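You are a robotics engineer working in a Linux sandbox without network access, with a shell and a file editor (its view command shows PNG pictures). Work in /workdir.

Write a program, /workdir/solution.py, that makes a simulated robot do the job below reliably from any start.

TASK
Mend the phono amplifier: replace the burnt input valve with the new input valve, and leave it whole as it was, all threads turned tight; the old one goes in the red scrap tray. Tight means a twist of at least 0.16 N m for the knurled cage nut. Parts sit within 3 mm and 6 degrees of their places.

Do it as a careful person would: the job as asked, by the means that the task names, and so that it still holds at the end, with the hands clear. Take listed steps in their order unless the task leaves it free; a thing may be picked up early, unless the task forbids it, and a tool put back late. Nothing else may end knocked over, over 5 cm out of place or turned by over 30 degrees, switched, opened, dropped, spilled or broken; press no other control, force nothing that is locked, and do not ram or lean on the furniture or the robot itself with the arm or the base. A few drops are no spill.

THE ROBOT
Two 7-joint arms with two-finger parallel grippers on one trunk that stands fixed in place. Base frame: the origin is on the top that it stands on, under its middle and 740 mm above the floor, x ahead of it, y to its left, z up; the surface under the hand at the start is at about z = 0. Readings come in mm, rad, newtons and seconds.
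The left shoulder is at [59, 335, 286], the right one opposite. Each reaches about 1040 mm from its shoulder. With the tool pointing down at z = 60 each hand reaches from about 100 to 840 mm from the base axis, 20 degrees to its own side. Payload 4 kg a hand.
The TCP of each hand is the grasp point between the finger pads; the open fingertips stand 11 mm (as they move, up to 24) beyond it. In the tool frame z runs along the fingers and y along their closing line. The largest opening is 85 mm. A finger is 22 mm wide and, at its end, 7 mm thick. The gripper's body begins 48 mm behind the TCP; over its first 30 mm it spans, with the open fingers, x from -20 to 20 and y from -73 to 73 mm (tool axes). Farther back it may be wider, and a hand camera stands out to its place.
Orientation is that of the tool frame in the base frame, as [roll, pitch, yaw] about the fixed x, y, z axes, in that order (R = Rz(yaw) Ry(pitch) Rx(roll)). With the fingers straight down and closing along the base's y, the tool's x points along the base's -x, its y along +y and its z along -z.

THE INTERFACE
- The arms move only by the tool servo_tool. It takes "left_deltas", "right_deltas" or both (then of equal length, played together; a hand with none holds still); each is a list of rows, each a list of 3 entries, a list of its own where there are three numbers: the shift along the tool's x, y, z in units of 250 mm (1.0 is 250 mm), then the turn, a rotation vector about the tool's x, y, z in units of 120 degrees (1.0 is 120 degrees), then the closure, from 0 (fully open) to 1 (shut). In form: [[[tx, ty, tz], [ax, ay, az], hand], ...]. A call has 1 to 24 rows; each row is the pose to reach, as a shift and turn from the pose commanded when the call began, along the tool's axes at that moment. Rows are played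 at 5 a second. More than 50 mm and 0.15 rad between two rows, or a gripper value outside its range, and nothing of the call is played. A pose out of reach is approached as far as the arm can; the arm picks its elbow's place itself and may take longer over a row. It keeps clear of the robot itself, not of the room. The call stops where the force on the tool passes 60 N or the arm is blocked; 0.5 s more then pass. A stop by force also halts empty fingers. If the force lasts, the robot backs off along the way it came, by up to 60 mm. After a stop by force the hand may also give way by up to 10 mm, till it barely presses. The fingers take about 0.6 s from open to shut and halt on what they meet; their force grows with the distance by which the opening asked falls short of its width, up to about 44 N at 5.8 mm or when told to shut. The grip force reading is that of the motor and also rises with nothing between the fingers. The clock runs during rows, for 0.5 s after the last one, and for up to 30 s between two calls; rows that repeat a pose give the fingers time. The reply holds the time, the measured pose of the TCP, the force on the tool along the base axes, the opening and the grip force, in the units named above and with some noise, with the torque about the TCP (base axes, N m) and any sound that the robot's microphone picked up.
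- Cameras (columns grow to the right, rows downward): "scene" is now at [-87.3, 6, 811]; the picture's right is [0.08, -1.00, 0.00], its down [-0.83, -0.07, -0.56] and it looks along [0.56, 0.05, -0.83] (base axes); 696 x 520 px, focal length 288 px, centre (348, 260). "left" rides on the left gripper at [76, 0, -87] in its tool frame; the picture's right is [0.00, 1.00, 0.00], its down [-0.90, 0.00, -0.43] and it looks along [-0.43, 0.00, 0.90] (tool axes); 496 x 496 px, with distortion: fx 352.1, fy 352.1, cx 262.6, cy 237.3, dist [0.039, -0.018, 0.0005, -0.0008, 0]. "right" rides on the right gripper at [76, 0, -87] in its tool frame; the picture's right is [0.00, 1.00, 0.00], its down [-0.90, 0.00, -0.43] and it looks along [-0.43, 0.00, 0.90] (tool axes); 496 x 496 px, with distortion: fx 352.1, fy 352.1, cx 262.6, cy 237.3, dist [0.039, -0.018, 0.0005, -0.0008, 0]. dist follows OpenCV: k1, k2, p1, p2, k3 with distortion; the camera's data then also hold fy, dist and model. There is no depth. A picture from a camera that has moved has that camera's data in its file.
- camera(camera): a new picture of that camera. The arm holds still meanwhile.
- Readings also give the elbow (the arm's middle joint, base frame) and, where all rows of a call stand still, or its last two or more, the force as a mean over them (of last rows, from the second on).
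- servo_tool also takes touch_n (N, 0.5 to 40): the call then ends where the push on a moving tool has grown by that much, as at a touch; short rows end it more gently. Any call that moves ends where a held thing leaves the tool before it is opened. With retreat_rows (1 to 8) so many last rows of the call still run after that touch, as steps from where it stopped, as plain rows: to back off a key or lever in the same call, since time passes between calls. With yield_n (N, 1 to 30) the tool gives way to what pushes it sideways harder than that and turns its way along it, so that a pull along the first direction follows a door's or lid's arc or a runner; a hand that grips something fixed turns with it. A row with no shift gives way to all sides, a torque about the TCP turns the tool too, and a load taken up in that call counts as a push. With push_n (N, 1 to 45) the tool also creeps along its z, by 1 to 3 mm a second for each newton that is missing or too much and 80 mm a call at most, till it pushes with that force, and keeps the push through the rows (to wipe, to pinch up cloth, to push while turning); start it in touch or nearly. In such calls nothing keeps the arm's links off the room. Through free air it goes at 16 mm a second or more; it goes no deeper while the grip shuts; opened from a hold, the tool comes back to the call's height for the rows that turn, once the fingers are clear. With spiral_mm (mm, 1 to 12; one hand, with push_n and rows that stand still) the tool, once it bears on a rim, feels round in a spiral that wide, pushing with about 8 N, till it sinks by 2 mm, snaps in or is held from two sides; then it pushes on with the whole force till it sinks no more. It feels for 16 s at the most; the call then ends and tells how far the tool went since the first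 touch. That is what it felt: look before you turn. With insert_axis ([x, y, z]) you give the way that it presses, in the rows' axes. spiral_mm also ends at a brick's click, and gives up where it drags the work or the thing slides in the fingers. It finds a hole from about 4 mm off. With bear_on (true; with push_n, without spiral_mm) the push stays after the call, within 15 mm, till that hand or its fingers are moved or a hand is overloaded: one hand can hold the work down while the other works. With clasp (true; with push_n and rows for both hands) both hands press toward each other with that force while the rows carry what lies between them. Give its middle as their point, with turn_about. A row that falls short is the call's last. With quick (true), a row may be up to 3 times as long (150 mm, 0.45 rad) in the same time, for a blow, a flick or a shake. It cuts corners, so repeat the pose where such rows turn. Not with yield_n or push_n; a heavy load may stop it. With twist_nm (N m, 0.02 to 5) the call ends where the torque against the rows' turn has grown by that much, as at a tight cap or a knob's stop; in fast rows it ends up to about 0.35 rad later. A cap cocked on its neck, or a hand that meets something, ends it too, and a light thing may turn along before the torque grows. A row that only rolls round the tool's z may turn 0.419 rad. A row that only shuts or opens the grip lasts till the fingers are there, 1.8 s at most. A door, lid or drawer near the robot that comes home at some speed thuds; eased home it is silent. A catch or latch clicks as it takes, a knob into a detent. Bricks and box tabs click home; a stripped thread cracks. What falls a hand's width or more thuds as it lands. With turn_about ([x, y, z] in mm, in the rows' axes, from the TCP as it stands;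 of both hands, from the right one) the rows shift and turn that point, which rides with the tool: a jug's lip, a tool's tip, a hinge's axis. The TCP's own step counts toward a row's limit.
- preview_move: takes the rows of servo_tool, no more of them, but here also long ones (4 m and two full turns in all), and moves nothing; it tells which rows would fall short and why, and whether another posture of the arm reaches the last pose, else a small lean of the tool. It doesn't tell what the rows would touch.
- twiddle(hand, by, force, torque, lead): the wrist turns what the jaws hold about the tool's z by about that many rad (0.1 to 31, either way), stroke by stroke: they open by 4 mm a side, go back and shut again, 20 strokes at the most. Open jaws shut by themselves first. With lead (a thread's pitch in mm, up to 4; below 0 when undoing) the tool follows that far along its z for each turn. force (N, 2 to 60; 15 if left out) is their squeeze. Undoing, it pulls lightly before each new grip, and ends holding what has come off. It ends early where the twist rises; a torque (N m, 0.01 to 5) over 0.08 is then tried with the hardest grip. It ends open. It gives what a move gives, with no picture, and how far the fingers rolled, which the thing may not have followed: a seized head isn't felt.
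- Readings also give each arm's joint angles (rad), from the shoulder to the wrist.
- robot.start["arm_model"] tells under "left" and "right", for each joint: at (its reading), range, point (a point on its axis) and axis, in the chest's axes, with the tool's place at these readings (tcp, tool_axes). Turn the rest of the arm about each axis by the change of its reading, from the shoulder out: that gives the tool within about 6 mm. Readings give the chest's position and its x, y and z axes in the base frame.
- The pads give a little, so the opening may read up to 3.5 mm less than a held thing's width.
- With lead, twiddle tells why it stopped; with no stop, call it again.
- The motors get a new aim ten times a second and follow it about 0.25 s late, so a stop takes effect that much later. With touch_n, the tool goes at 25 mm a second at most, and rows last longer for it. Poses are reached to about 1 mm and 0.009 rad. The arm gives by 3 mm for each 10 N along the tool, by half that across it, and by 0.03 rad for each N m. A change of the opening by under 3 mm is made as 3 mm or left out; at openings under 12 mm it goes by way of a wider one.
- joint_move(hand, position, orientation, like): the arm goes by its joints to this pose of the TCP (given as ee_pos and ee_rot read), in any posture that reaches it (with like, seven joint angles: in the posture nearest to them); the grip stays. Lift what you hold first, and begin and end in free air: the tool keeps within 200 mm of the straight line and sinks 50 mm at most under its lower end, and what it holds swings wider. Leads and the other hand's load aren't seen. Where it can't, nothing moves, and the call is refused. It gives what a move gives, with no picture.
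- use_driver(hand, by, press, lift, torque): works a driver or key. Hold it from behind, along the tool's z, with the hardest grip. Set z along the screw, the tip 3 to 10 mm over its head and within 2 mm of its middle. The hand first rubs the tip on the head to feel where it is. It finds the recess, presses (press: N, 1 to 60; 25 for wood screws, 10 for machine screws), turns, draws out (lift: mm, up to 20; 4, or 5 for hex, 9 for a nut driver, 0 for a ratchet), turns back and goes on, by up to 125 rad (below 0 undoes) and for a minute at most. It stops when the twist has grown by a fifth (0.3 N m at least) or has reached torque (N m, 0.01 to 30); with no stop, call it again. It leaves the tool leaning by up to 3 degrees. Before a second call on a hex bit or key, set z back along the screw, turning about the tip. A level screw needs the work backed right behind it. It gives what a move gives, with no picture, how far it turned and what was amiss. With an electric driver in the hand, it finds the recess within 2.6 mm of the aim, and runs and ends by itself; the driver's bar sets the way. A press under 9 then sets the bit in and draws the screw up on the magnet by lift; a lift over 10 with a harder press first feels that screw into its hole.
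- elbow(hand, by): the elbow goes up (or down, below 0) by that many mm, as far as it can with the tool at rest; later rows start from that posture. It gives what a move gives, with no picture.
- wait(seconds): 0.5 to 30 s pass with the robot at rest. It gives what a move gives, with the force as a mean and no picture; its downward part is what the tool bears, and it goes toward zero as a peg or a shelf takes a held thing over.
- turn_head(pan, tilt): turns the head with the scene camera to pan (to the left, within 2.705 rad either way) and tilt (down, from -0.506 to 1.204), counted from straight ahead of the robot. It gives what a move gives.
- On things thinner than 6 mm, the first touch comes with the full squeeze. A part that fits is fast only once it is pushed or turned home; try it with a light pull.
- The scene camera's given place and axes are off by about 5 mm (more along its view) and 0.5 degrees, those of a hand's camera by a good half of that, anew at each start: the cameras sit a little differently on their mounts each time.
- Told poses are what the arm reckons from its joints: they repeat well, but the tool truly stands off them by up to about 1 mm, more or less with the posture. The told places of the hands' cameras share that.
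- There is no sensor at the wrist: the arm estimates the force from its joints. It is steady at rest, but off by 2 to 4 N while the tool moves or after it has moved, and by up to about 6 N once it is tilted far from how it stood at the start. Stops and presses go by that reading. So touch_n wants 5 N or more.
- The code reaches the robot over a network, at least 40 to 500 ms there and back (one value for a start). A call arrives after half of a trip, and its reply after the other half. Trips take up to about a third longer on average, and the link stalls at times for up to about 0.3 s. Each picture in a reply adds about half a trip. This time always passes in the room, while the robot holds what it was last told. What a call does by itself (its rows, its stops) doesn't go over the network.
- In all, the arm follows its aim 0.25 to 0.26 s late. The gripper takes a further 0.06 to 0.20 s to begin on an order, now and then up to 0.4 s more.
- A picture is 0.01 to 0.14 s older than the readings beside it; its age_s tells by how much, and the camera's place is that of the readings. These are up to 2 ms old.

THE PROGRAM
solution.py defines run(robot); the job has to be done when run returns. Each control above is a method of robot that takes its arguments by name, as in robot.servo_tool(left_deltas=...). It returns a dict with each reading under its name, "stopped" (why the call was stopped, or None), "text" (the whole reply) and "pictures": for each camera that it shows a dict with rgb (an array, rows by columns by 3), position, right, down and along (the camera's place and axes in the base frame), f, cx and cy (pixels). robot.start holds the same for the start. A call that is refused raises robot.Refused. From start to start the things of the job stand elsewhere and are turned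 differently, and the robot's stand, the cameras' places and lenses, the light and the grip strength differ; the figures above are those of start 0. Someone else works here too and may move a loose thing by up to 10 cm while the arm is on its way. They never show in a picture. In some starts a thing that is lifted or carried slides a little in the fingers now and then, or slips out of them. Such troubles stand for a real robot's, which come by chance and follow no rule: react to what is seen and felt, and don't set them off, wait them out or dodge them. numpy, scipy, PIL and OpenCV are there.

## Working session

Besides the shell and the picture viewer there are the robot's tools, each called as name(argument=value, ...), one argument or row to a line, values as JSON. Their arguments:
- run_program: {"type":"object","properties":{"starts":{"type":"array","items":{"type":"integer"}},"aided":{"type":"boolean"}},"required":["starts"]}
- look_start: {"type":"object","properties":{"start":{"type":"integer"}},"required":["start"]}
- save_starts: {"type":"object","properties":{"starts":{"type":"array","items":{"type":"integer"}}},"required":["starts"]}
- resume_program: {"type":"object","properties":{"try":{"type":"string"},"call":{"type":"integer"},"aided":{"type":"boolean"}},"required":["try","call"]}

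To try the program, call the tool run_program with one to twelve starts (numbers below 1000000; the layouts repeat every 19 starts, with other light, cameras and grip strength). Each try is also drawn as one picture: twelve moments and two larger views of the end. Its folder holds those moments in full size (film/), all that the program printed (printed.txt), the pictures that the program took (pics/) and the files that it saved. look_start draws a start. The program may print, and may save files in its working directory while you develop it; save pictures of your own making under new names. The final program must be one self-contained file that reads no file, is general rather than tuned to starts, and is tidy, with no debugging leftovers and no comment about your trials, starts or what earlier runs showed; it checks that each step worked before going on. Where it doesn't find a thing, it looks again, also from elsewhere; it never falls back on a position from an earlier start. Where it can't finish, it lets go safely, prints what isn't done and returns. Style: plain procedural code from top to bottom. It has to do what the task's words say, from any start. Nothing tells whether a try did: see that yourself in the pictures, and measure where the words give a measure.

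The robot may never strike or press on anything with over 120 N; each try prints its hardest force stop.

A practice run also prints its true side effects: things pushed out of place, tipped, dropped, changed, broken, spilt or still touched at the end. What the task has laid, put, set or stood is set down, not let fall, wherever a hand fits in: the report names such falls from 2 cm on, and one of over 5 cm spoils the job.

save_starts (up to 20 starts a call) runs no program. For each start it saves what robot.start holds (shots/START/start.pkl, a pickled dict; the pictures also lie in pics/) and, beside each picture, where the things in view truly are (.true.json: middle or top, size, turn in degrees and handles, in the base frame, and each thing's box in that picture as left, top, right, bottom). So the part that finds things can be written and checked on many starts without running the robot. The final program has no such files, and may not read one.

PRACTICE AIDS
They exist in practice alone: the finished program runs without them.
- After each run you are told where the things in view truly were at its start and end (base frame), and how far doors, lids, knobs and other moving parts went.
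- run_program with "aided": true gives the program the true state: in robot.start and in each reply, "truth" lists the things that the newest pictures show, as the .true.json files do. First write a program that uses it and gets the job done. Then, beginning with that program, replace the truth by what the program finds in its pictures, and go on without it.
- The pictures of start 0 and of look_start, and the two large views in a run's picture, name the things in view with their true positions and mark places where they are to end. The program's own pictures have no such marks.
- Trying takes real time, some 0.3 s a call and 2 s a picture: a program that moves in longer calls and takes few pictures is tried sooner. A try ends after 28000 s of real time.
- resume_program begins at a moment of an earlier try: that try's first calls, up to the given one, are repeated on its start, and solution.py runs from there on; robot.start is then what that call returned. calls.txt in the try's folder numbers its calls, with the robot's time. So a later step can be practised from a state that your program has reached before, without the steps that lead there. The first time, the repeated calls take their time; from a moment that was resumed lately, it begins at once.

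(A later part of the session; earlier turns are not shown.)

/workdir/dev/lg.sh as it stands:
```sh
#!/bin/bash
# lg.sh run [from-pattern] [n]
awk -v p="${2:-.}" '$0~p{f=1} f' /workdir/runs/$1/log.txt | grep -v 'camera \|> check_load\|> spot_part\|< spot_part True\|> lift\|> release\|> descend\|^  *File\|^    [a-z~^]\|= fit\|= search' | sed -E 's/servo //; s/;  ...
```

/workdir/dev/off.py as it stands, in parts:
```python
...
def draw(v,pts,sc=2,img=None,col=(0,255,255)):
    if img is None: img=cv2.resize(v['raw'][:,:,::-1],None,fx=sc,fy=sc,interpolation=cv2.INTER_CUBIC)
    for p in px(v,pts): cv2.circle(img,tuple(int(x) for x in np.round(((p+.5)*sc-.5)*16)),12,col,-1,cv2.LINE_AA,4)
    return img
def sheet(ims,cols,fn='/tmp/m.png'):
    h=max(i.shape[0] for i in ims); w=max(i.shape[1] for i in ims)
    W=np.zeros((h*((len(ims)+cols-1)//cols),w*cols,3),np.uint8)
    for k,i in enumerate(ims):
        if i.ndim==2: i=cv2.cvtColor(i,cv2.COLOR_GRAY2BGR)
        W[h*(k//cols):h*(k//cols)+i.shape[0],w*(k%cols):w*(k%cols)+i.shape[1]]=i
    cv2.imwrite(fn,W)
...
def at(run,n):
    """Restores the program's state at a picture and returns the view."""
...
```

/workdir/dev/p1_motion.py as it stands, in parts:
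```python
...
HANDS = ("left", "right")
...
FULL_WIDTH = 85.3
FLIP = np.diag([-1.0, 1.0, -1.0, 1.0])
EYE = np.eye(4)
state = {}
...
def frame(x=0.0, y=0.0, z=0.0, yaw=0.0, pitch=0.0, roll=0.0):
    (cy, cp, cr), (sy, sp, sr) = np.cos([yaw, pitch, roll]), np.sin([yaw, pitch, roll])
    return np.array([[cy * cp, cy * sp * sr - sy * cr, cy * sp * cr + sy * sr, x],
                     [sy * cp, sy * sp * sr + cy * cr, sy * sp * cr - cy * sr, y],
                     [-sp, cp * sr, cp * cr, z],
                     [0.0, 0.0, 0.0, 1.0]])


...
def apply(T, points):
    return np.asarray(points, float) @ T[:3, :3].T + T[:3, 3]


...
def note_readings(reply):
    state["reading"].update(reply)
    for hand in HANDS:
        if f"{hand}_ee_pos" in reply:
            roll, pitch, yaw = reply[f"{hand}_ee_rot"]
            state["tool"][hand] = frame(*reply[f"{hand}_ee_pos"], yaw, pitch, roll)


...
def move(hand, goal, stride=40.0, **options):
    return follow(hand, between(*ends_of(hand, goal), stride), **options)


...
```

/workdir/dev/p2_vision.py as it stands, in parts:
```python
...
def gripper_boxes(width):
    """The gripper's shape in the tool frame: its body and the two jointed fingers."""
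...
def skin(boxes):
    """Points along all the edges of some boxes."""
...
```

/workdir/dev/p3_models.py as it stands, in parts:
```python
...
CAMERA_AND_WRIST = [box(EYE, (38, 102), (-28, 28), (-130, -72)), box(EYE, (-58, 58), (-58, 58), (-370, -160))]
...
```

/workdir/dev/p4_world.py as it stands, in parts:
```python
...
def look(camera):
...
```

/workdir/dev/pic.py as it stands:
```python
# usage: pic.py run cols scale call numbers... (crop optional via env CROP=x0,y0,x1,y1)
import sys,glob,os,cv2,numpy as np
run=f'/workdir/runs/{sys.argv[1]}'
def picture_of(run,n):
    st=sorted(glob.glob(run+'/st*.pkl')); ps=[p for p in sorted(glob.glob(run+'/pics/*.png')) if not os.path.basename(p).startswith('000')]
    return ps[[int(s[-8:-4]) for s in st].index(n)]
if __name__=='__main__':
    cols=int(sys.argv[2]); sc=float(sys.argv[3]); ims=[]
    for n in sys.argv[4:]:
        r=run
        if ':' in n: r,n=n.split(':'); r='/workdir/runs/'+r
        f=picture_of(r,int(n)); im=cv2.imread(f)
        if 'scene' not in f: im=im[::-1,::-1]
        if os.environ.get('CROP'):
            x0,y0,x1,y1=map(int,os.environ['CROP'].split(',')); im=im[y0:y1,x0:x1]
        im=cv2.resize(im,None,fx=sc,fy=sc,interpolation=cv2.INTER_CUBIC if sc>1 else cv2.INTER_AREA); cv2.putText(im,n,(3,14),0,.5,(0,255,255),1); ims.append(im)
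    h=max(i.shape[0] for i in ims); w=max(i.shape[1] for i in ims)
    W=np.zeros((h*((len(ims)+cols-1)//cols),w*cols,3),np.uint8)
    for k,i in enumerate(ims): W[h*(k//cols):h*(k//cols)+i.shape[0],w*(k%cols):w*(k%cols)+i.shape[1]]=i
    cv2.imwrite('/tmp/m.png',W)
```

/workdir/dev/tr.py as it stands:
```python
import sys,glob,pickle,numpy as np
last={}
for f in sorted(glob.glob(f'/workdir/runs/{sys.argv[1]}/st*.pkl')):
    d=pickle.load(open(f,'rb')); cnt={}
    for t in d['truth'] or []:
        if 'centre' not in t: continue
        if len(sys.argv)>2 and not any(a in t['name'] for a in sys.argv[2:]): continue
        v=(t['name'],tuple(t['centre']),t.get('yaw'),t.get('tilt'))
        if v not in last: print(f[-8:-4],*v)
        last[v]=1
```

run_program(
  starts=[1,2,4,13],
  aided=true,
)

```text
start 1: the program ran to its end; ended at 1049 s after 489 calls; force stops 0; side effects: none; picture: runs/015_start1/film.png
truly, at the start (base frame, mm): phono amplifier chassis middle [460.0, -13.0, 74.0], turned 52.0 degrees; valve retainer bar middle [478.0, -27.0, 119.0], turned 52.0 degrees; valve cage middle [478.0, -27.0, 93.0], turned 52.0 degrees; output valve middle [477.0, -27.0, 87.0], turned 52.0 degrees; output valve middle [508.0, 12.0, 87.0], turned 52.0 degrees; new input valve middle [305.0, -73.0, 21.0], turned -163.0 degrees; valve shield middle [447.0, -66.0, 85.0], turned 52.0 degrees; knurled cage nut middle [423.0, -96.0, 134.0], turned 52.0 degrees; knurled cage nut middle [532.0, 42.0, 134.0], turned 52.0 degrees; burnt input valve middle [447.0, -66.0, 81.0], turned 52.0 degrees; red scrap tray top [599.0, 173.0, 15.0], turned 44.0 degrees; phono amplifier leaflet middle [273.0, 266.0, 133.0], turned 51.0 degrees; beige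 work board middle [422.0, -18.0, 10.0], turned 44.0 degrees
truly, at the end (base frame, mm): phono amplifier chassis middle [460.0, -13.0, 74.0], turned 52.0 degrees; valve retainer bar middle [478.0, -28.0, 119.0], turned 52.0 degrees; valve cage middle [219.0, -94.0, 46.0], turned 45.0 degrees; output valve middle [477.0, -27.0, 87.0], turned 52.0 degrees; output valve middle [508.0, 12.0, 87.0], turned 52.0 degrees; valve shield middle [446.0, -66.0, 85.0], turned 63.0 degrees; knurled cage nut middle [438.0, -178.0, 17.0], turned -55.0 degrees; knurled cage nut middle [505.0, 215.0, 17.0], turned -30.0 degrees; burnt input valve middle [594.0, 175.0, 25.0], turned 168.0 degrees; red scrap tray top [599.0, 173.0, 15.0], turned 44.0 degrees; postal scale middle [113.0, 792.0, 139.0], turned 135.0 degrees; cd mailer middle [14.0, 580.0, 138.0], turned 135.0 degrees
truly, parts that move: postal scale on button slides from 0 (shut) to 3 (open) mm: -0 at the start, -0 to -0 on the way, -0 at the end
Trying again: the new valve isn't where it was
Trying again: the cage has left the fingers
Trying again: the cage isn't to be seen
Trying again: the cage isn't to be seen
Trying again: the cage isn't to be seen
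Trying again: the cage isn't to be seen
Trying again: the cage isn't to be seen
Not done: fit the cage, fit the second nut, fit the first nut

start 2: the program ran to its end; ended at 454 s after 172 calls; force stops 0; side effects: none; picture: runs/015_start2/film.png
truly, at the start (base frame, mm): phono amplifier chassis middle [301.0, -133.0, 74.0], turned 8.0 degrees; valve retainer bar middle [304.0, -155.0, 119.0], turned 8.0 degrees; valve cage middle [304.0, -155.0, 93.0], turned 8.0 degrees; output valve middle [304.0, -155.0, 87.0], turned 8.0 degrees; output valve middle [354.0, -148.0, 87.0], turned 8.0 degrees; new input valve middle [501.0, -75.0, 21.0], turned 173.0 degrees; valve shield middle [255.0, -162.0, 85.0], turned 8.0 degrees; knurled cage nut middle [217.0, -168.0, 134.0], turned 8.0 degrees; knurled cage nut middle [391.0, -142.0, 134.0], turned 8.0 degrees; burnt input valve middle [255.0, -162.0, 81.0], turned 8.0 degrees; red scrap tray top [611.0, 173.0, 15.0], turned 46.0 degrees; beige work board middle [440.0, -23.0, 10.0], turned 46.0 degrees; scrap tray middle [611.0, 173.0, 25.0], turned 46.0 degrees; phono amplifier leaflet middle [200.0, 203.0, 133.0], turned 48.0 degrees
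truly, at the end (base frame, mm): phono amplifier chassis middle [301.0, -133.0, 74.0], turned 8.0 degrees; valve retainer bar middle [304.0, -155.0, 119.0], turned 8.0 degrees; valve cage middle [304.0, -155.0, 93.0], turned 8.0 degrees; output valve middle [354.0, -148.0, 87.0], turned 8.0 degrees; new input valve middle [501.0, 79.0, 37.0], turned 153.0 degrees; knurled cage nut middle [454.0, -149.0, 17.0], turned -20.0 degrees; knurled cage nut middle [391.0, -142.0, 134.0], turned 8.0 degrees; red scrap tray top [611.0, 173.0, 15.0], turned 46.0 degrees; postal scale middle [113.0, 792.0, 139.0], turned 135.0 degrees; cd mailer middle [14.0, 580.0, 138.0], turned 135.0 degrees
Trying again: the first nut didn't come down on its place
Trying again: the first nut didn't come down on its place
Trying again: the first nut didn't come down on its place
Trying again: the first nut didn't come down on its place
Trying again: the first nut didn't come down on its place
Trying again: the first nut didn't come down on its place
the first nut didn't come down on its place
Not done: take off the first nut, take off the second nut, take off the cage, take off the bar, take off the shield, scrap the burnt valve, fit the new valve, fit the shield, fit the bar, fit the cage, fit the second nut, fit the first nut

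start 4: the program ran to its end; ended at 1000 s after 409 calls; force stops 0; side effects: none; picture: runs/015_start4/film.png
truly, at the start (base frame, mm): phono amplifier chassis middle [458.0, -110.0, 74.0], turned 165.0 degrees; valve retainer bar middle [464.0, -89.0, 119.0], turned 165.0 degrees; valve cage middle [464.0, -89.0, 93.0], turned 165.0 degrees; output valve middle [464.0, -89.0, 87.0], turned 165.0 degrees; output valve middle [416.0, -77.0, 87.0], turned 165.0 degrees; new input valve middle [544.0, 15.0, 21.0], turned 42.0 degrees; valve shield middle [512.0, -102.0, 85.0], turned 165.0 degrees; knurled cage nut middle [549.0, -111.0, 134.0], turned 165.0 degrees; knurled cage nut middle [379.0, -67.0, 134.0], turned 165.0 degrees; red scrap tray top [220.0, 158.0, 15.0], turned 134.0 degrees; beige work board middle [413.0, -17.0, 10.0], turned 134.0 degrees; scrap tray middle [220.0, 158.0, 25.0], turned 134.0 degrees; phono amplifier leaflet middle [185.0, -208.0, 133.0], turned 130.0 degrees
truly, at the end (base frame, mm): phono amplifier chassis middle [459.0, -110.0, 74.0], turned 165.0 degrees; valve retainer bar middle [618.0, -236.0, 17.0], turned -135.0 degrees; valve cage middle [320.0, 61.0, 46.0], turned -150.0 degrees; output valve middle [464.0, -89.0, 87.0], turned 165.0 degrees; output valve middle [416.0, -76.0, 87.0], turned 165.0 degrees; new input valve middle [573.0, -31.0, 37.0], turned 33.0 degrees; valve shield middle [470.0, 12.0, 43.0], turned 175.0 degrees; knurled cage nut middle [527.0, 13.0, 17.0], turned -3.0 degrees; knurled cage nut middle [313.0, -31.0, 17.0], turned 117.0 degrees; burnt input valve middle [221.0, 164.0, 25.0], turned 92.0 degrees; red scrap tray top [220.0, 158.0, 15.0], turned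 134.0 degrees; band t-shirt middle [537.0, -534.0, 39.0], its own corners (two of the hem, then the upper outer ends) [[511.0, -597.0, 1.0], [513.0, -528.0, 1.0], [618.0, -475.0, 1.0], [580.0, -549.0, 1.0]], the middle of its top edge [564.0, -535.0, 73.0], 15% lying open
Trying again: the new valve isn't where it was
Trying again: the burnt valve isn't where it was
Trying again: the burnt valve isn't to be seen
Trying again: the burnt valve isn't to be seen
Trying again: the burnt valve isn't to be seen
Trying again: the burnt valve isn't to be seen
Trying again: the burnt valve isn't to be seen
Not done: scrap the burnt valve, fit the new valve, fit the shield, fit the bar, fit the cage, fit the second nut, fit the first nut

start 13: the program ran to its end; ended at 939 s after 315 calls; force stops 0; side effects: none; picture: runs/015_start13/film.png
truly, at the start (base frame, mm): phono amplifier chassis middle [381.0, -66.0, 74.0], turned 112.0 degrees; valve retainer bar middle [401.0, -58.0, 119.0], turned 112.0 degrees; valve cage middle [401.0, -58.0, 93.0], turned 112.0 degrees; output valve middle [401.0, -58.0, 87.0], turned 112.0 degrees; output valve middle [383.0, -11.0, 87.0], turned 112.0 degrees; new input valve middle [236.0, 103.0, 21.0], turned -4.0 degrees; valve shield middle [420.0, -104.0, 85.0], turned 112.0 degrees; knurled cage nut middle [434.0, -139.0, 134.0], turned 112.0 degrees; knurled cage nut middle [369.0, 24.0, 134.0], turned 112.0 degrees; red scrap tray top [166.0, 180.0, 15.0], turned 135.0 degrees; phono amplifier leaflet middle [183.0, -216.0, 133.0], turned 137.0 degrees; beige work board middle [361.0, 7.0, 10.0], turned 135.0 degrees
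truly, at the end (base frame, mm): phono amplifier chassis middle [381.0, -65.0, 74.0], turned 111.0 degrees; valve retainer bar middle [402.0, -57.0, 119.0], turned 111.0 degrees; valve cage middle [402.0, -57.0, 93.0], turned 112.0 degrees; output valve middle [402.0, -57.0, 87.0], turned 111.0 degrees; output valve middle [384.0, -10.0, 87.0], turned 111.0 degrees; valve shield middle [420.0, -104.0, 85.0], turned 97.0 degrees; knurled cage nut middle [434.0, -139.0, 134.0], turned 31.0 degrees; knurled cage nut middle [370.0, 25.0, 134.0], turned 145.0 degrees; burnt input valve middle [162.0, 185.0, 25.0], turned 47.0 degrees; red scrap tray top [166.0, 180.0, 15.0], turned 135.0 degrees; band t-shirt middle [537.0, -534.0, 39.0], its own corners (two of the hem, then the upper outer ends) [[511.0, -597.0, 1.0], [513.0, -528.0, 1.0], [618.0, -475.0, 1.0], [580.0, -549.0, 1.0]], the middle of its top edge [564.0, -535.0, 73.0], 15% lying open
Trying again: the shield doesn't snap in
The job is done.
```

```bash
cd /workdir/dev; echo ---- 2; ./lg.sh 015_start2 "> remove first" 48 | sed -E 's/ q \[[^]]*\]//' | cut -c1-190 | grep -v " 22 \[" ; python tr.py 015_start2 nut | head -8
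```

```text
---- 2
> remove first nut
 > stand_up first nut
 > pick first nut (left,[0,0,14][-9.9,0,0]^)
  > grasp first nut left [0,0,14][-9.9,0,0]^
   #66 t161 l 8  [421.8,-15.5,209.9][54.2,-26,9.7] F [-0.2,-1.3,1.1] Tz 0.05 w 39.1 g 0.1 el47 
   #67 t165 l 12  [216.8,-169.5,210.4][-1.4,0,0] F [-0.2,0.3,0.6] Tz -0.23 w 39.1 g 0.1 el55 
    = measure amp ([304,-155.6,0.1][8.6,0,0],0.94) 
    = measure first nut ([217.2,-168.7,141][8.6,0,0],0.97) 
    = measure first nut ([217,-168.7,141.4][8.6,0,0],0.97) 
    = measure first nut ([216.7,-168.7,141.9][8.6,0,0],0.97) 
    = match_seated first nut [217.2,-168.7,141][8.6,0,0] 
   #69 t168 l 4 {'touch_n': 9} [216.5,-168.3,154.9][-1.2,0.1,0] F [-0.2,0.9,0.4] Tz -0.01 w 39.1 g 0.0 el51 
    = measure amp ([303.1,-156.6,0.2][7.7,0,0],0.93) 
    = measure first nut ([217,-168.3,141.2][7.7,0,0],0.87) 
    = measure first nut ([216.7,-168.3,141.6][7.7,0,0],0.84) 
    = measure first nut ([216.4,-168.3,142][7.7,0,0],0.73) 
    = match_seated first nut [217,-168.3,141.2][7.7,0,0] 
   #71 t171 l 1  [216.5,-168.1,154.9][-1.3,0.1,0] F [-0.3,2,0.6] Tz -0.09 w 23.7 g 39.9 el51 
  < grasp [0.4,-0.1,13.6][-9.9,0,0]^
  > unscrew first nut left
   #72 t179 l 23  [216.3,-167.9,155.3][-1.3,0.2,-0.3] F [0,0.6,0.9] Tz -0.29 w 32.4 g 0.1 el34 
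   #73 t187 l 23  [216.6,-168.4,156.4][-1.5,0,0] F [-0.3,0.6,1.3] Tz -0.16 w 32.0 g 0.1 el39 
   #74 t195 l 23  [216.2,-168.2,156.5][-1.4,0,-0.1] F [-1.2,0.8,2] Tz -0.04 w 32.9 g 0.0 el39 
   #75 t203 l 23  [217,-167.7,156.9][-1.2,-0.1,-0.2] F [-0.2,-0.9,1.5] Tz -0.03 w 32.4 g 0.1 el38 
   #76 t211 l 23  [216.9,-168.4,157.1][-1.4,0,-0.1] F [-0.9,0.1,1.2] Tz -0.12 w 32.4 g 0.1 el38 
   #77 t219 l 23  [216.6,-167.9,157.8][-1.6,0,-0.1] F [-0.5,-0.1,-0.2] Tz -0.16 w 32.4 g 0.2 el38 
   #78 t227 l 23  [216.3,-168.5,158.3][-1.5,0,-0.2] F [-0.7,1.5,1.4] Tz -0.12 w 32.0 g 0.0 el38 
   #79 t235 l 23  [216.2,-167.8,158.7][-1.5,0.1,-0.2] F [-0.2,1.3,-0.2] Tz -0.11 w 32.4 g 0.0 el38 
   #80 t263 twidd l 0 {'by': -20,'lead': -0.8,'force': 30} [217,-167.8,164.5][-61.2,-0.3,-0.1] F [0.6,0.7,0.9] Tz -0.07 w 23.2 g 39.4 el51 ['fingers rolled: -8.378','strokes: 3','stopped: it
  #81 t266 l 10  [216.7,-168,199.7][-61.2,-0.4,-0.1] F [-0.4,-0.1,-0.5] Tz -0.03 w 23.2 g 39.5 el51 
 > stand_up first nut
  = choose_spot first nut left [453.9,-149.9,23.2][-164.2,0,0] cpu1.6
  > set_down [453.9,-149.9,23.2][-164.2,0,0]
   #83 t274 l 22  [453.7,-148.5,64][-173.7,-0.5,0.3] F [-0.7,-0.3,0.5] Tz -0.22 w 23.2 g 39.6 el34 
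     in hand [0.1,0.1,-15][9.9,0.7,0.1] q0.78 n1
    #85 t276 l 13 {'touch_n': 6} [454,-149.3,55.9][-174.2,-0.6,-0.3] F [-0.2,0.8,2.2] Tz 0.02 w 23.2 g 39.5 el33 ["stop 2 touch"]
   < descend 17.70
   !! Trouble the first nut didn't come down on its place
> recover
 #86 t279 l 6  [454.4,-149,95.9][-174.3,-0.5,-0.2] F [0.5,-0.5,0.1] Tz -0.16 w 23.2 g 40.0 el36 
   in hand [0.1,0.2,-15][9.9,0.5,0.1] q0.92 n1
 > survey
  #88 t282 l 8  [454.8,-149.4,305.6][-174.2,-0.5,-0.3] F [-0.6,-0.4,0.3] Tz -0.05 w 23.2 g 39.9 el42 
  #89 t285 l 11  [274.8,-225.5,305.8][110.9,5.7,0.1] F [-0.1,0.6,-0.1] Tz -0.09 w 23.2 g 39.7 el53 
  #91 t288 l 6  [414.1,-122.7,304.1][127.8,0.1,-0.3] F [-0.9,0.4,0] Tz 0.03 w 23.2 g 39.8 el52 
  #93 t291 l 6  [538.4,5.1,302.5][145.2,0.1,0.4] F [-0.7,-0.1,1.2] Tz -0.12 w 23.2 g 40.0 el51 
  #95 t294 l 6  [635.5,146.6,305.1][162.1,5.8,0.2] F [-0.9,-0.5,-0.4] Tz -0.06 w 23.2 g 39.9 el52 
  = measure amp ([303.9,-156.8,0.1][8.5,0,0],0.89) 
0006 knurled cage nut (217.0, -168.0, 134.0) 8.0 0
0006 knurled cage nut (391.0, -142.0, 134.0) 8.0 0
0082 knurled cage nut (217.0, -168.0, 178.0) 89.0 0
0084 knurled cage nut (453.0, -148.0, 43.0) -24.0 0
0087 knurled cage nut (454.0, -149.0, 75.0) -24.0 0
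0090 knurled cage nut (276.0, -227.0, 285.0) -99.0 6
0092 knurled cage nut (414.0, -123.0, 284.0) -82.0 1
0094 knurled cage nut (538.0, 5.0, 282.0) -64.0 1
```

```bash
cd /workdir/dev; for r in 1 4 13; do echo ---- $r; grep -n -B7 "!! Trouble" ../runs/015_start$r/log.txt | grep -v "= fit\|= search" | sed -E 's/ q \[[^]]*\]//; s/servo //; s/; the commanded pose now[^"]*//; s/\((right|left) hand\): the force on the tool changed by as much as was asked/touch/; s/-0\.0([^0-9])/0\1/g; s/, /,/g; s/\.0([],])/\1/g' | cut -c1-200 | head -16; done
```

```text
---- 1
237-  > release [459.6,174.4,63][43.9,0,0]
238-   #66 t144 l 1  [471.1,184.3,46][-136.1,-44.1,0] F [-1.9,1.5,-1.9] Tz 0.24 w 35.9 g 0.1 el31 
239-   #67 t145 l 4  [498.7,211.6,86.2][-136.1,-44,0.1] F [-0.7,0.7,-1.2] Tz 0.06 w 36.3 g 0.1 el32 
240- > spot_part left new valve
241-  #68 camera left
243-  = measure new valve ([458.8,173.8,63][43.9,0,0],0.45) 
244:  !! Trouble the new valve isn't where it was
--
873-  < grasp [0.7,0,6.7][0,0,0]^
874-  #250 t618 l 6  [306.9,-185.2,112.3][43.6,0.1,0] F [-0.5,2.9,-3.8] Tz 0.01 w 53.8 g 46.0 el40 
875-  > check_load
876-   #251 camera left
878-    in hand [-0.7,-0.1,-6.9][0.1,-0.2,0] q0.83 n1
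879- #252 t620 l 17  [319.7,-172.2,245.3][43.9,0,0] F [-0.9,1.9,-3] Tz -0.07 w 0.0 g 33.8 el48 ['heard: thud','stopped in row 7 (left hand): the held thing left the tool; the commanded pose is now the
880: !! Trouble the cage has left the fingers
--
---- 4
237-  > release [568,-28.1,63][135.2,0,0]
238-   #66 t142 r 1  [553.9,-13.9,44.9][-45.1,-52.9,0.4] F [-0.2,-1.9,0.2] Tz 0.38 w 36.4 g 0.2 el24 
239-   #67 t143 r 4  [522.6,17.1,78.3][-45.1,-52.9,0.5] F [1.3,-2.2,-1.5] Tz 0.21 w 36.4 g 0.0 el27 
240- > spot_part right new valve
241-  #68 camera right
243-  = measure new valve ([568.7,-28,62.9][135.2,0,0],0.48) 
244:  !! Trouble the new valve isn't where it was
--
627-   #185 t501 r 1  [220.2,157.9,66.5][179.7,-30.6,0.5] F [0.3,-0.6,3.1] Tz -0.01 w 36.0 g 0.1 el35 
628-   #186 t502 r 4  [248.5,157.8,113.9][179.7,-30.5,0.4] F [-1.2,-1.2,-0.1] Tz 0.03 w 36.0 g 0.1 el37 
629- > spot_part right burnt valve 25.00
630-  #187 camera right
633-  = match_lying burnt valve None 
634:  !! Trouble the burnt valve isn't where it was
--
769- = measure burnt valve ([422,-63.8,104][0,0,0],0.26) 
---- 13
717-  = measure shield ([420.4,-104,117.5][112.7,0,0],0.19) 
719-  = measure shield ([421,-102.7,120.3][112.7,0,0],0.41) 
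721-  = measure shield ([421,-102.9,120.5][112.7,0,0],0.35) 
722-  = match_seated shield None 
723-  = sits_home shield False 
724:  !! Trouble the shield doesn't snap in
```

```bash
cd /workdir/dev; grep "touch_n': 6" ../runs/015_start2/log.txt | tail -7 | sed -E 's/; the commanded pose now[^"]*//; s/\((right|left) hand\): the force on the tool changed by as much as was asked/touch/' | cut -c1-260; python tr.py 015_start1 "valve cage" | tail -8; ./lg.sh 015_start1 "cage has left" 60 | grep -v "#" | head -30; ./lg.sh 015_start13 "> refit shield" 60 | grep -v "measure\|el[0-9]* $" | cut -c1-250 | head -30
```

```text
    #100 t307 servo l 13 {'touch_n': 6} [453.6, -148.9, 55.7][-174.3, -0.9, 0.2] F [-0.5, -0.4, 1.4] Tz -0.09 w 23.2 g 39.6 q [0.3, -0.3, -0.8] el33 ["stopped in row 3 touch"]
    #115 t337 servo l 13 {'touch_n': 6} [453.2, -148.8, 55.9][-174.1, -0.7, -0.1] F [-0.7, 1.0, 1.8] Tz 0.0 w 23.2 g 39.4 q [0.3, -0.3, -0.8] el33 ["stopped in row 3 touch"]
    #130 t367 servo l 13 {'touch_n': 6} [453.7, -149.1, 55.7][-173.9, -0.8, -0.0] F [1.0, -0.6, 2.3] Tz -0.11 w 22.8 g 39.7 q [0.3, -0.3, -0.8] el33 ["stopped in row 2 touch"]
    #145 t398 servo l 13 {'touch_n': 6} [453.2, -148.7, 56.1][-174.1, -0.6, 0.1] F [-0.6, -0.3, 1.5] Tz -0.08 w 22.8 g 40.1 q [0.3, -0.3, -0.8] el33 ["stopped in row 2 touch"]
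    #160 t427 servo l 13 {'touch_n': 6} [454.2, -148.9, 56.0][-173.9, -0.5, -0.1] F [1.1, 1.2, 0.3] Tz 0.0 w 22.3 g 39.7 q [0.3, -0.3, -0.8] el33 ["stopped in row 2 touch"]
   #163 t433 servo l 13 {'touch_n': 6} [454.2, -149.3, 55.9][-173.9, -0.6, -0.3] F [0.1, 0.5, 1.3] Tz -0.09 w 22.3 g 40.1 q [0.3, -0.3, -0.8] el33 ["stopped in row 3 touch"]
   #166 t439 servo l 13 {'touch_n': 6} [453.8, -149.3, 56.0][-173.9, -0.6, -0.1] F [-0.5, -0.4, 1.3] Tz -0.13 w 22.3 g 40.0 q [0.3, -0.3, -0.8] el33 ["stopped in row 12 touch"]
0006 valve cage (478.0, -27.0, 93.0) 52.0 0
0100 valve cage (477.0, -27.0, 93.0) 52.0 0
0126 valve cage (477.0, -27.0, 94.0) 52.0 0
0141 valve cage (477.0, -27.0, 129.0) 52.0 0
0143 valve cage (307.0, -187.0, 69.0) 44.0 0
0148 valve cage (307.0, -186.0, 46.0) 44.0 0
0251 valve cage (307.0, -186.0, 70.0) 44.0 0
0255 valve cage (219.0, -94.0, 46.0) 45.0 180
 !! Trouble the cage has left the fingers
> recover
> find_part cage
 > survey 0.00
  = measure amp ([477.8,-26.8,0][51.6,0,0],0.65) 
  = measure tray ([599,173.3,0.1][43.7,0,0],0.80) 
  = measure board ([421.7,-17.5,-0.8][43.8,0,0],0.43) 
  = measure board ([421.6,-17.4,-1.6][43.8,0,0],0.47) 
 = measure cage ([217.5,-116.3,80][45.1,0,0],0.19) 
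 = measure cage ([217.2,-115.9,80.1][44.7,0,0],0.23) 
 = match_upright cage None 
 = measure cage ([243.1,-90.7,80][44.1,0,0],0.15) 
 = measure cage ([242.2,-90.9,80][44.7,0,0],0.20) 
 = match_upright cage None 
 = measure cage ([424.5,351.3,69][95.7,0,0],0.16) 
 = measure cage ([424.2,351.5,69][96,0,0],0.17) 
 = measure cage ([425.7,349.6,80][99.6,0,0],0.16) 
 = measure cage ([425.7,349.6,80][99.7,0,0],0.17) 
 = match_upright cage None 
 > survey 1.20
  = measure amp ([477.4,-27.4,-0.2][51.7,0,0],0.96) 
  = measure tray ([599.3,172.4,0][43.9,0,0],0.96) 
  = measure board ([422.6,-16.8,-0.6][44.2,0,0],0.40) 
  = measure board ([422.4,-17.6,-1.7][44.1,0,0],0.43) 
 = measure cage ([217.4,-95.7,80.1][45.1,0,0],0.43) 
 = measure cage ([217.5,-95.7,80.2][45.1,0,0],0.43) 
 = match_upright cage None 
 = measure cage ([221.6,-91.9,79.9][45.1,0,0],0.44) 
 = measure cage ([221.5,-91.9,79.8][45.1,0,0],0.44) 
 = match_upright cage None 
> refit shield
 > stand_up shield
 = choose_grip shield (left,[0,0,3][0,0,0]^) 
 > pick shield (left,[0,0,3][0,0,0]^)
  > grasp shield left [0,0,3][0,0,0]^
  < grasp [-0.2,0,3.5][0,0,0]^
   in hand [0.5,0.2,-4][0,-0.2,-0.2] q0.84 n1
  #207 t513 l 13 {'touch_n': 6} [420.7,-105.7,127.8][112.8,-0.1,0.2] F [0.5,-2.1,0.5] Tz 0.13 w 29.6 g 43.5 q [0,0,0.3] el46 ["stop 10 touch"]
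 < descend 7.01
 > press_home shield [421.2,-104.4,120.8][112.7,0.2,0.2]^
  #208 t517 l 13 {'touch_n': 20.0} [422.4,-107.9,126.9][112.8,0.5,0.4] F [-1.2,-1.4,1.8] Tz 0.05 w 29.6 g 42.5 q [0,0,0.3] el46 ["stop 13 touch"]
  = match_seated shield None 
  = sits_home shield False 
  < descend -1.89
  #214 t541 l 2 {'push_n': 22,'spiral_mm': 3} [419.5,-101.4,118][112.1,0.1,0.5] F [-2.9,-9.1,6.7] Tz 0.11 w 29.6 g 42.7 q [0,0,0.3] el46 ['the left tool went since the first touch: [-0.3,1.5,-0.5]']
  = match_seated shield None 
  = sits_home shield False 
  !! Trouble the shield doesn't snap in
> recover
   in hand [2.6,-0.1,-0.9][0,7.6,0.2] q0.81 n1
 > survey
> refit shield
   in hand [2.6,-0.1,-0.8][0,7.6,0.3] q0.84 n1
  #228 t562 l 12 {'touch_n': 6} [421,-107.8,124.5][112.3,-8.1,-0.3] F [-1.3,-3.1,1] Tz 0.04 w 29.1 g 42.3 q [0,0.1,0.2] el40 ["stop 8 touch"]
 < descend 7.26
 > press_home shield [421.8,-106.6,117.2][112.6,-7.6,-0.3]^
  #230 t568 l 14 {'touch_n': 16.8} [421.1,-106.9,112.7][112.4,-7.8,-0.3] F [-0.7,-1.9,2.8] Tz 0.21 w 28.4 g 43.1 q [0,0.1,0.2] el40 ['heard: snap',"stop 8 touch"]
```

```bash
cd /workdir/dev; grep -n "camera" ../runs/015_start1/log.txt | awk -F'#' '{print $2}' | awk '$1>250 && $1<285 {printf "%s ", $1}'; echo; grep -n "camera" ../runs/015_start4/log.txt | awk -F'#' '{print $2}' | awk '$1>180 && $1<225 {printf "%s ", $1}'; echo; python pic.py 015_start2 4 0.7 84 87 015_start4:68 015_start1:68 015_start4:187 015_start1:251
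```

```text
251 255 257 259 261 263 265 267 269 274 277 279 281 283 
182 187 191 193 195 197 199 201 203 205 207 209 211 213 215 217 220 222 224 
```

View /tmp/m.png

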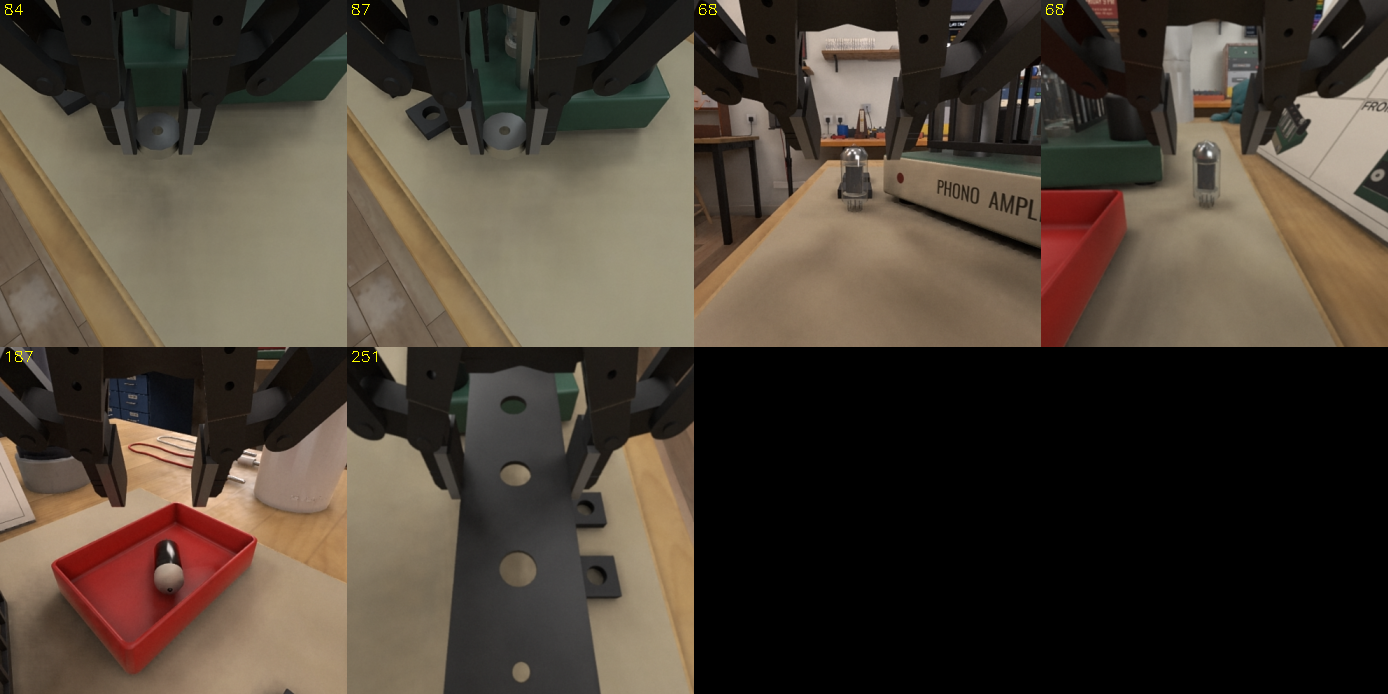

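```bash
cd /workdir/runs; ls 015_start2/film 015_start1/film; cd ../dev; python pic.py 015_start1 3 0.9 255 263 265
```

```text
015_start1/film:
00_0s.png
01_38s.png
02_66s.png
03_107s.png
04_159s.png
05_206s.png
06_334s.png
07_439s.png
08_614s.png
09_845s.png
10_939s.png
11_1049s.png

015_start2/film:
00_0s.png
01_18s.png
02_46s.png
03_66s.png
04_92s.png
05_117s.png
06_158s.png
07_195s.png
08_263s.png
09_309s.png
10_394s.png
11_454s.png
```

View /tmp/m.png

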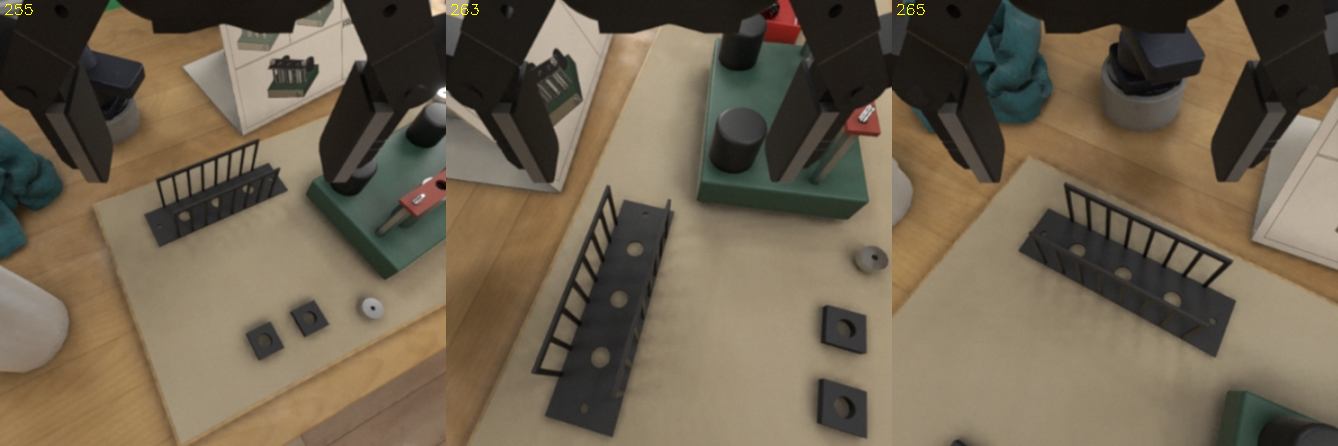

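View /workdir/runs/015_start2/film.png

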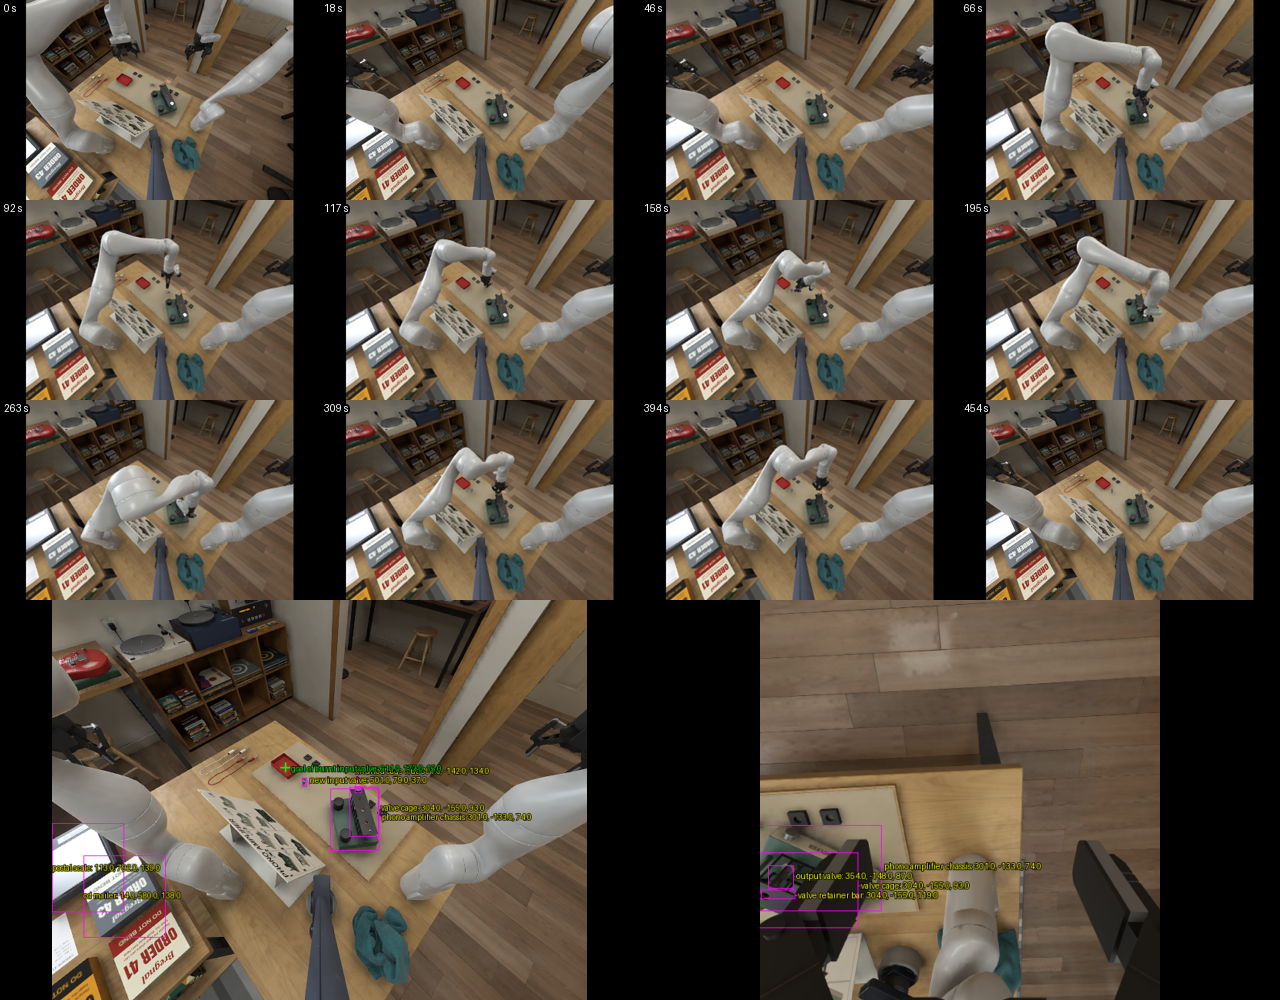

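```bash
cd /workdir/dev; for r in 015_start1 015_start13; do echo $r; grep -B2 -A4 "> press_home" ../runs/$r/log.txt | grep "#.*serv\|press_home\|< desc" | sed -E 's/ q \[[^]]*\]//; s/servo //; s/; the commanded pose now[^"]*//; s/\((right|left) hand\): the force on the tool changed by as much as was asked/touch/; s/-0\.0([^0-9])/0\1/g; s/, /,/g; s/\.0([],])/\1/g' | cut -c1-170; done
cat > /tmp/x1.py <<'E'
def run(robot):
    state.clear()
    state.update({"robot": robot, "reading": {}, "tool": {}, "skins": {}, "board tint": {}, "mount": {camera: EYE for camera in HANDS + ("scene",)}, "hands": [], "hand": "left", "held": None,
                  "asked": {hand: FULL_WIDTH for hand in HANDS}, "poses": {}, "spots": {}, "lost": {}, "seated": set(), "surroundings": []})
    note_readings(robot.start)
    state['asked']['left']=25
    move('left',frame(560,60,330,np.pi)@FLIP)
    move('right',frame(560,-250,420,np.pi)@FLIP)
    move('right',frame(560,-130,480,np.pi/2,-0.9)@FLIP)
    look('right')
    move('left',frame(560,60,330,np.pi/2)@FLIP); look('right')
    move('left',frame(560,60,330,0.3)@FLIP); look('right')
E
cat p1_motion.py p2_vision.py p3_models.py p4_world.py p5_job.py /tmp/x1.py hooks.py > ../solution.py
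```

```text
015_start1
  #205 t537 l 10 {'touch_n': 6} [447.1,-65,115.4][-128.8,0,0.3] F [-0.7,1.1,-1.8] Tz 0.03 w 20.7 g 45.9 el47 ["stopped in row 10 touch"]
 < descend 5.84
 > press_home new valve [445.9,-65,109.6][-128.7,-0.1,0.3]^
  #206 t540 l 12 {'touch_n': 20.0} [446.6,-65.6,109.1][-128.8,0,0.2] F [-3.8,3.9,10.5] Tz 0.0 w 20.7 g 45.8 el46 ['heard: snap']
  #207 t542 l 1  [446.4,-65.5,108.9][-128.8,0,0.3] F [-0.8,1,-3.8] Tz -0.02 w 36.3 g 0.1 el47 
  #208 t543 l 4  [446.6,-64.5,155.7][-128.8,0,0.4] F [-0.4,0.7,-3.6] Tz -0.1 w 36.3 g 0.1 el50 
  #219 t564 l 13 {'touch_n': 6} [445.4,-66.4,128.1][51,0.5,-0.5] F [-1.2,1,-2.1] Tz 0.05 w 29.6 g 46.1 el43 ["stopped in row 10 touch"]
 < descend 7.78
 > press_home shield [445.1,-66.1,120.3][51.3,0.7,-0.4]^
  #220 t568 l 14 {'touch_n': 20.0} [442.9,-69.5,126.5][51,0.4,-0.5] F [-0.8,-0.7,-2.6] Tz 0.0 w 29.6 g 46.2 el43 ["stopped in row 13 touch"]
  #221 t571 l 15 {'touch_n': 32.0} [443.7,-69.4,116.8][51,0.4,-0.6] F [-3.6,2.3,10.8] Tz 0.0 w 29.2 g 45.5 el43 
015_start13
  #192 t489 l 10 {'touch_n': 6} [419.9,-104.5,115.7][112.6,-0.5,0.5] F [-0.8,-1.2,1] Tz 0.07 w 20.4 g 42.2 el45 ["stopped in row 8 touch"]
 < descend 5.55
 > press_home new valve [420.9,-103.8,110.2][112.6,-0.3,0.4]^
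  #193 t492 l 12 {'touch_n': 20.0} [420.3,-104.9,109.6][112.6,-0.5,0.5] F [-3.8,1.6,13.4] Tz 0.2 w 20.4 g 42.5 el45 ['heard: snap']
  #194 t494 l 1  [420.3,-104.9,109.5][112.6,-0.4,0.5] F [-0.6,-2.8,0.9] Tz 0.2 w 36.0 g 0.1 el45 
  #195 t496 l 4  [420.9,-104.9,156.8][112.6,-0.4,0.5] F [1,-1.6,-2.7] Tz 0.11 w 36.4 g 0.1 el48 
  #207 t513 l 13 {'touch_n': 6} [420.7,-105.7,127.8][112.8,-0.1,0.2] F [0.5,-2.1,0.5] Tz 0.13 w 29.6 g 43.5 el46 ["stopped in row 10 touch"]
 < descend 7.01
 > press_home shield [421.2,-104.4,120.8][112.7,0.2,0.2]^
  #208 t517 l 13 {'touch_n': 20.0} [422.4,-107.9,126.9][112.8,0.5,0.4] F [-1.2,-1.4,1.8] Tz 0.05 w 29.6 g 42.5 el46 ["stopped in row 13 touch"]
  #209 t520 l 15 {'touch_n': 32.0} [424.7,-113.9,123.8][112.8,1.8,0.4] F [-0.9,-4.8,18.6] Tz 0.23 w 29.6 g 42.5 el46 
  #228 t562 l 12 {'touch_n': 6} [421,-107.8,124.5][112.3,-8.1,-0.3] F [-1.3,-3.1,1] Tz 0.04 w 29.1 g 42.3 el40 ["stopped in row 8 touch"]
 < descend 7.26
 > press_home shield [421.8,-106.6,117.2][112.6,-7.6,-0.3]^
  #229 t566 l 13 {'touch_n': 20.0} [421.7,-112.6,122.2][112.2,-7.1,-0.6] F [-1.4,-4.2,18.2] Tz 0.18 w 29.1 g 43.0 el40 
  #230 t568 l 14 {'touch_n': 16.8} [421.1,-106.9,112.7][112.4,-7.8,-0.3] F [-0.7,-1.9,2.8] Tz 0.21 w 28.4 g 43.1 el40 ['heard: snap',"stopped in row 8 touch"]
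  #231 t569 l 1  [421.2,-107,112.6][112.4,-7.8,-0.3] F [0,-2,0.1] Tz -0.03 w 45.6 g 0.0 el40 
```

run_program(
  starts=[3],
  aided=true,
)

```text
start 3: the program ran to its end; ended at 25 s after 10 calls; force stops 0; side effects: none; picture: runs/016_start3/film.png
truly, at the start (base frame, mm): phono amplifier chassis middle [526.0, 36.0, 74.0], turned 89.0 degrees; valve retainer bar middle [548.0, 35.0, 119.0], turned 89.0 degrees; valve cage middle [548.0, 35.0, 93.0], turned 89.0 degrees; output valve middle [548.0, 35.0, 87.0], turned 89.0 degrees; output valve middle [549.0, 85.0, 87.0], turned 89.0 degrees; new input valve middle [570.0, 198.0, 21.0], turned -60.0 degrees; valve shield middle [547.0, -15.0, 85.0], turned 89.0 degrees; knurled cage nut middle [546.0, -53.0, 134.0], turned 89.0 degrees; knurled cage nut middle [549.0, 123.0, 134.0], turned 89.0 degrees; red scrap tray top [515.0, 346.0, 15.0], turned 90.0 degrees; phono amplifier leaflet middle [219.0, -6.0, 133.0], turned 88.0 degrees; beige work board middle [530.0, 86.0, 10.0], turned 90.0 degrees
truly, at the end (base frame, mm): phono amplifier chassis middle [526.0, 36.0, 74.0], turned 89.0 degrees; valve retainer bar middle [548.0, 35.0, 119.0], turned 89.0 degrees; valve cage middle [548.0, 35.0, 93.0], turned 89.0 degrees; output valve middle [548.0, 35.0, 87.0], turned 89.0 degrees; output valve middle [549.0, 85.0, 87.0], turned 89.0 degrees; new input valve middle [570.0, 198.0, 21.0], turned -60.0 degrees; valve shield middle [547.0, -15.0, 85.0], turned 89.0 degrees; knurled cage nut middle [546.0, -53.0, 134.0], turned 89.0 degrees; knurled cage nut middle [549.0, 123.0, 134.0], turned 89.0 degrees; red scrap tray top [515.0, 346.0, 15.0], turned 90.0 degrees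; beige work board middle [530.0, 86.0, 10.0], turned 90.0 degrees; phono amplifier leaflet middle [219.0, -6.0, 133.0], turned 88.0 degrees; scrap tray middle [515.0, 346.0, 25.0], turned 90.0 degrees
```

```bash
cd /workdir/dev; python tr.py 015_start1 shield | head -14; python tr.py 015_start13 shield | head -16;  grep "> pick shield\|> set_down\|refit shield\|remove shield" ../runs/015_start1/log.txt | grep -A2 shield | cut -c1-100; cat > t26.py <<'E'
from off import *
ims=[]
ns=[int(s[-8:-4]) for s in sorted(glob.glob('../runs/016_start3/st*.pkl'))]
for n in ns:
    v=at('016_start3',n); P=apply(state['tool']['left'],skin(gripper_boxes(25)+CAMERA_AND_WRIST)); im=draw(v,P,1); ims.append(im[::-1,::-1].copy())
sheet(ims,3)
E
python t26.py
```

```text
0006 valve shield (447.0, -66.0, 85.0) 52.0 0
0100 valve shield (446.0, -66.0, 85.0) 52.0 0
0169 valve shield (447.0, -67.0, 120.0) 52.0 1
0171 valve shield (287.0, -109.0, 68.0) 104.0 1
0176 valve shield (288.0, -110.0, 43.0) 104.0 0
0216 valve shield (288.0, -109.0, 69.0) 104.0 1
0218 valve shield (445.0, -67.0, 154.0) 52.0 1
0222 valve shield (445.0, -68.0, 86.0) 60.0 5
0224 valve shield (446.0, -67.0, 92.0) 61.0 2
0229 valve shield (446.0, -66.0, 85.0) 63.0 0
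0006 valve shield (420.0, -104.0, 85.0) 112.0 0
0114 valve shield (419.0, -104.0, 85.0) 112.0 0
0158 valve shield (419.0, -104.0, 120.0) 112.0 0
0160 valve shield (518.0, -92.0, 68.0) 134.0 0
0165 valve shield (518.0, -92.0, 43.0) 134.0 0
0206 valve shield (421.0, -105.0, 155.0) 112.0 1
0210 valve shield (423.0, -112.0, 90.0) 112.0 13
0212 valve shield (419.0, -103.0, 87.0) 110.0 2
0215 valve shield (419.0, -102.0, 86.0) 108.0 2
0217 valve shield (420.0, -100.0, 121.0) 106.0 7
0219 valve shield (546.0, -143.0, 272.0) 129.0 19
0221 valve shield (459.0, -57.0, 272.0) 129.0 8
0223 valve shield (339.0, 64.0, 273.0) 129.0 8
0225 valve shield (215.0, 188.0, 273.0) 131.0 8
0227 valve shield (421.0, -105.0, 154.0) 106.0 1
0233 valve shield (419.0, -104.0, 85.0) 97.0 0
> remove shield
 > pick shield (left,[0.0, 0.0, 3.0][0.0, -0.0, 0.0]^)
  > set_down [286.9, -107.9, 75.0][103.9, -0.0, 0.0]
 > set_down [599.2, 174.3, 62.4][-106.3, -31.5, -0.0] 9.00
> refit shield
 > pick shield (left,[0.0, 0.0, 3.0][0.0, -0.0, 0.0]^)
```

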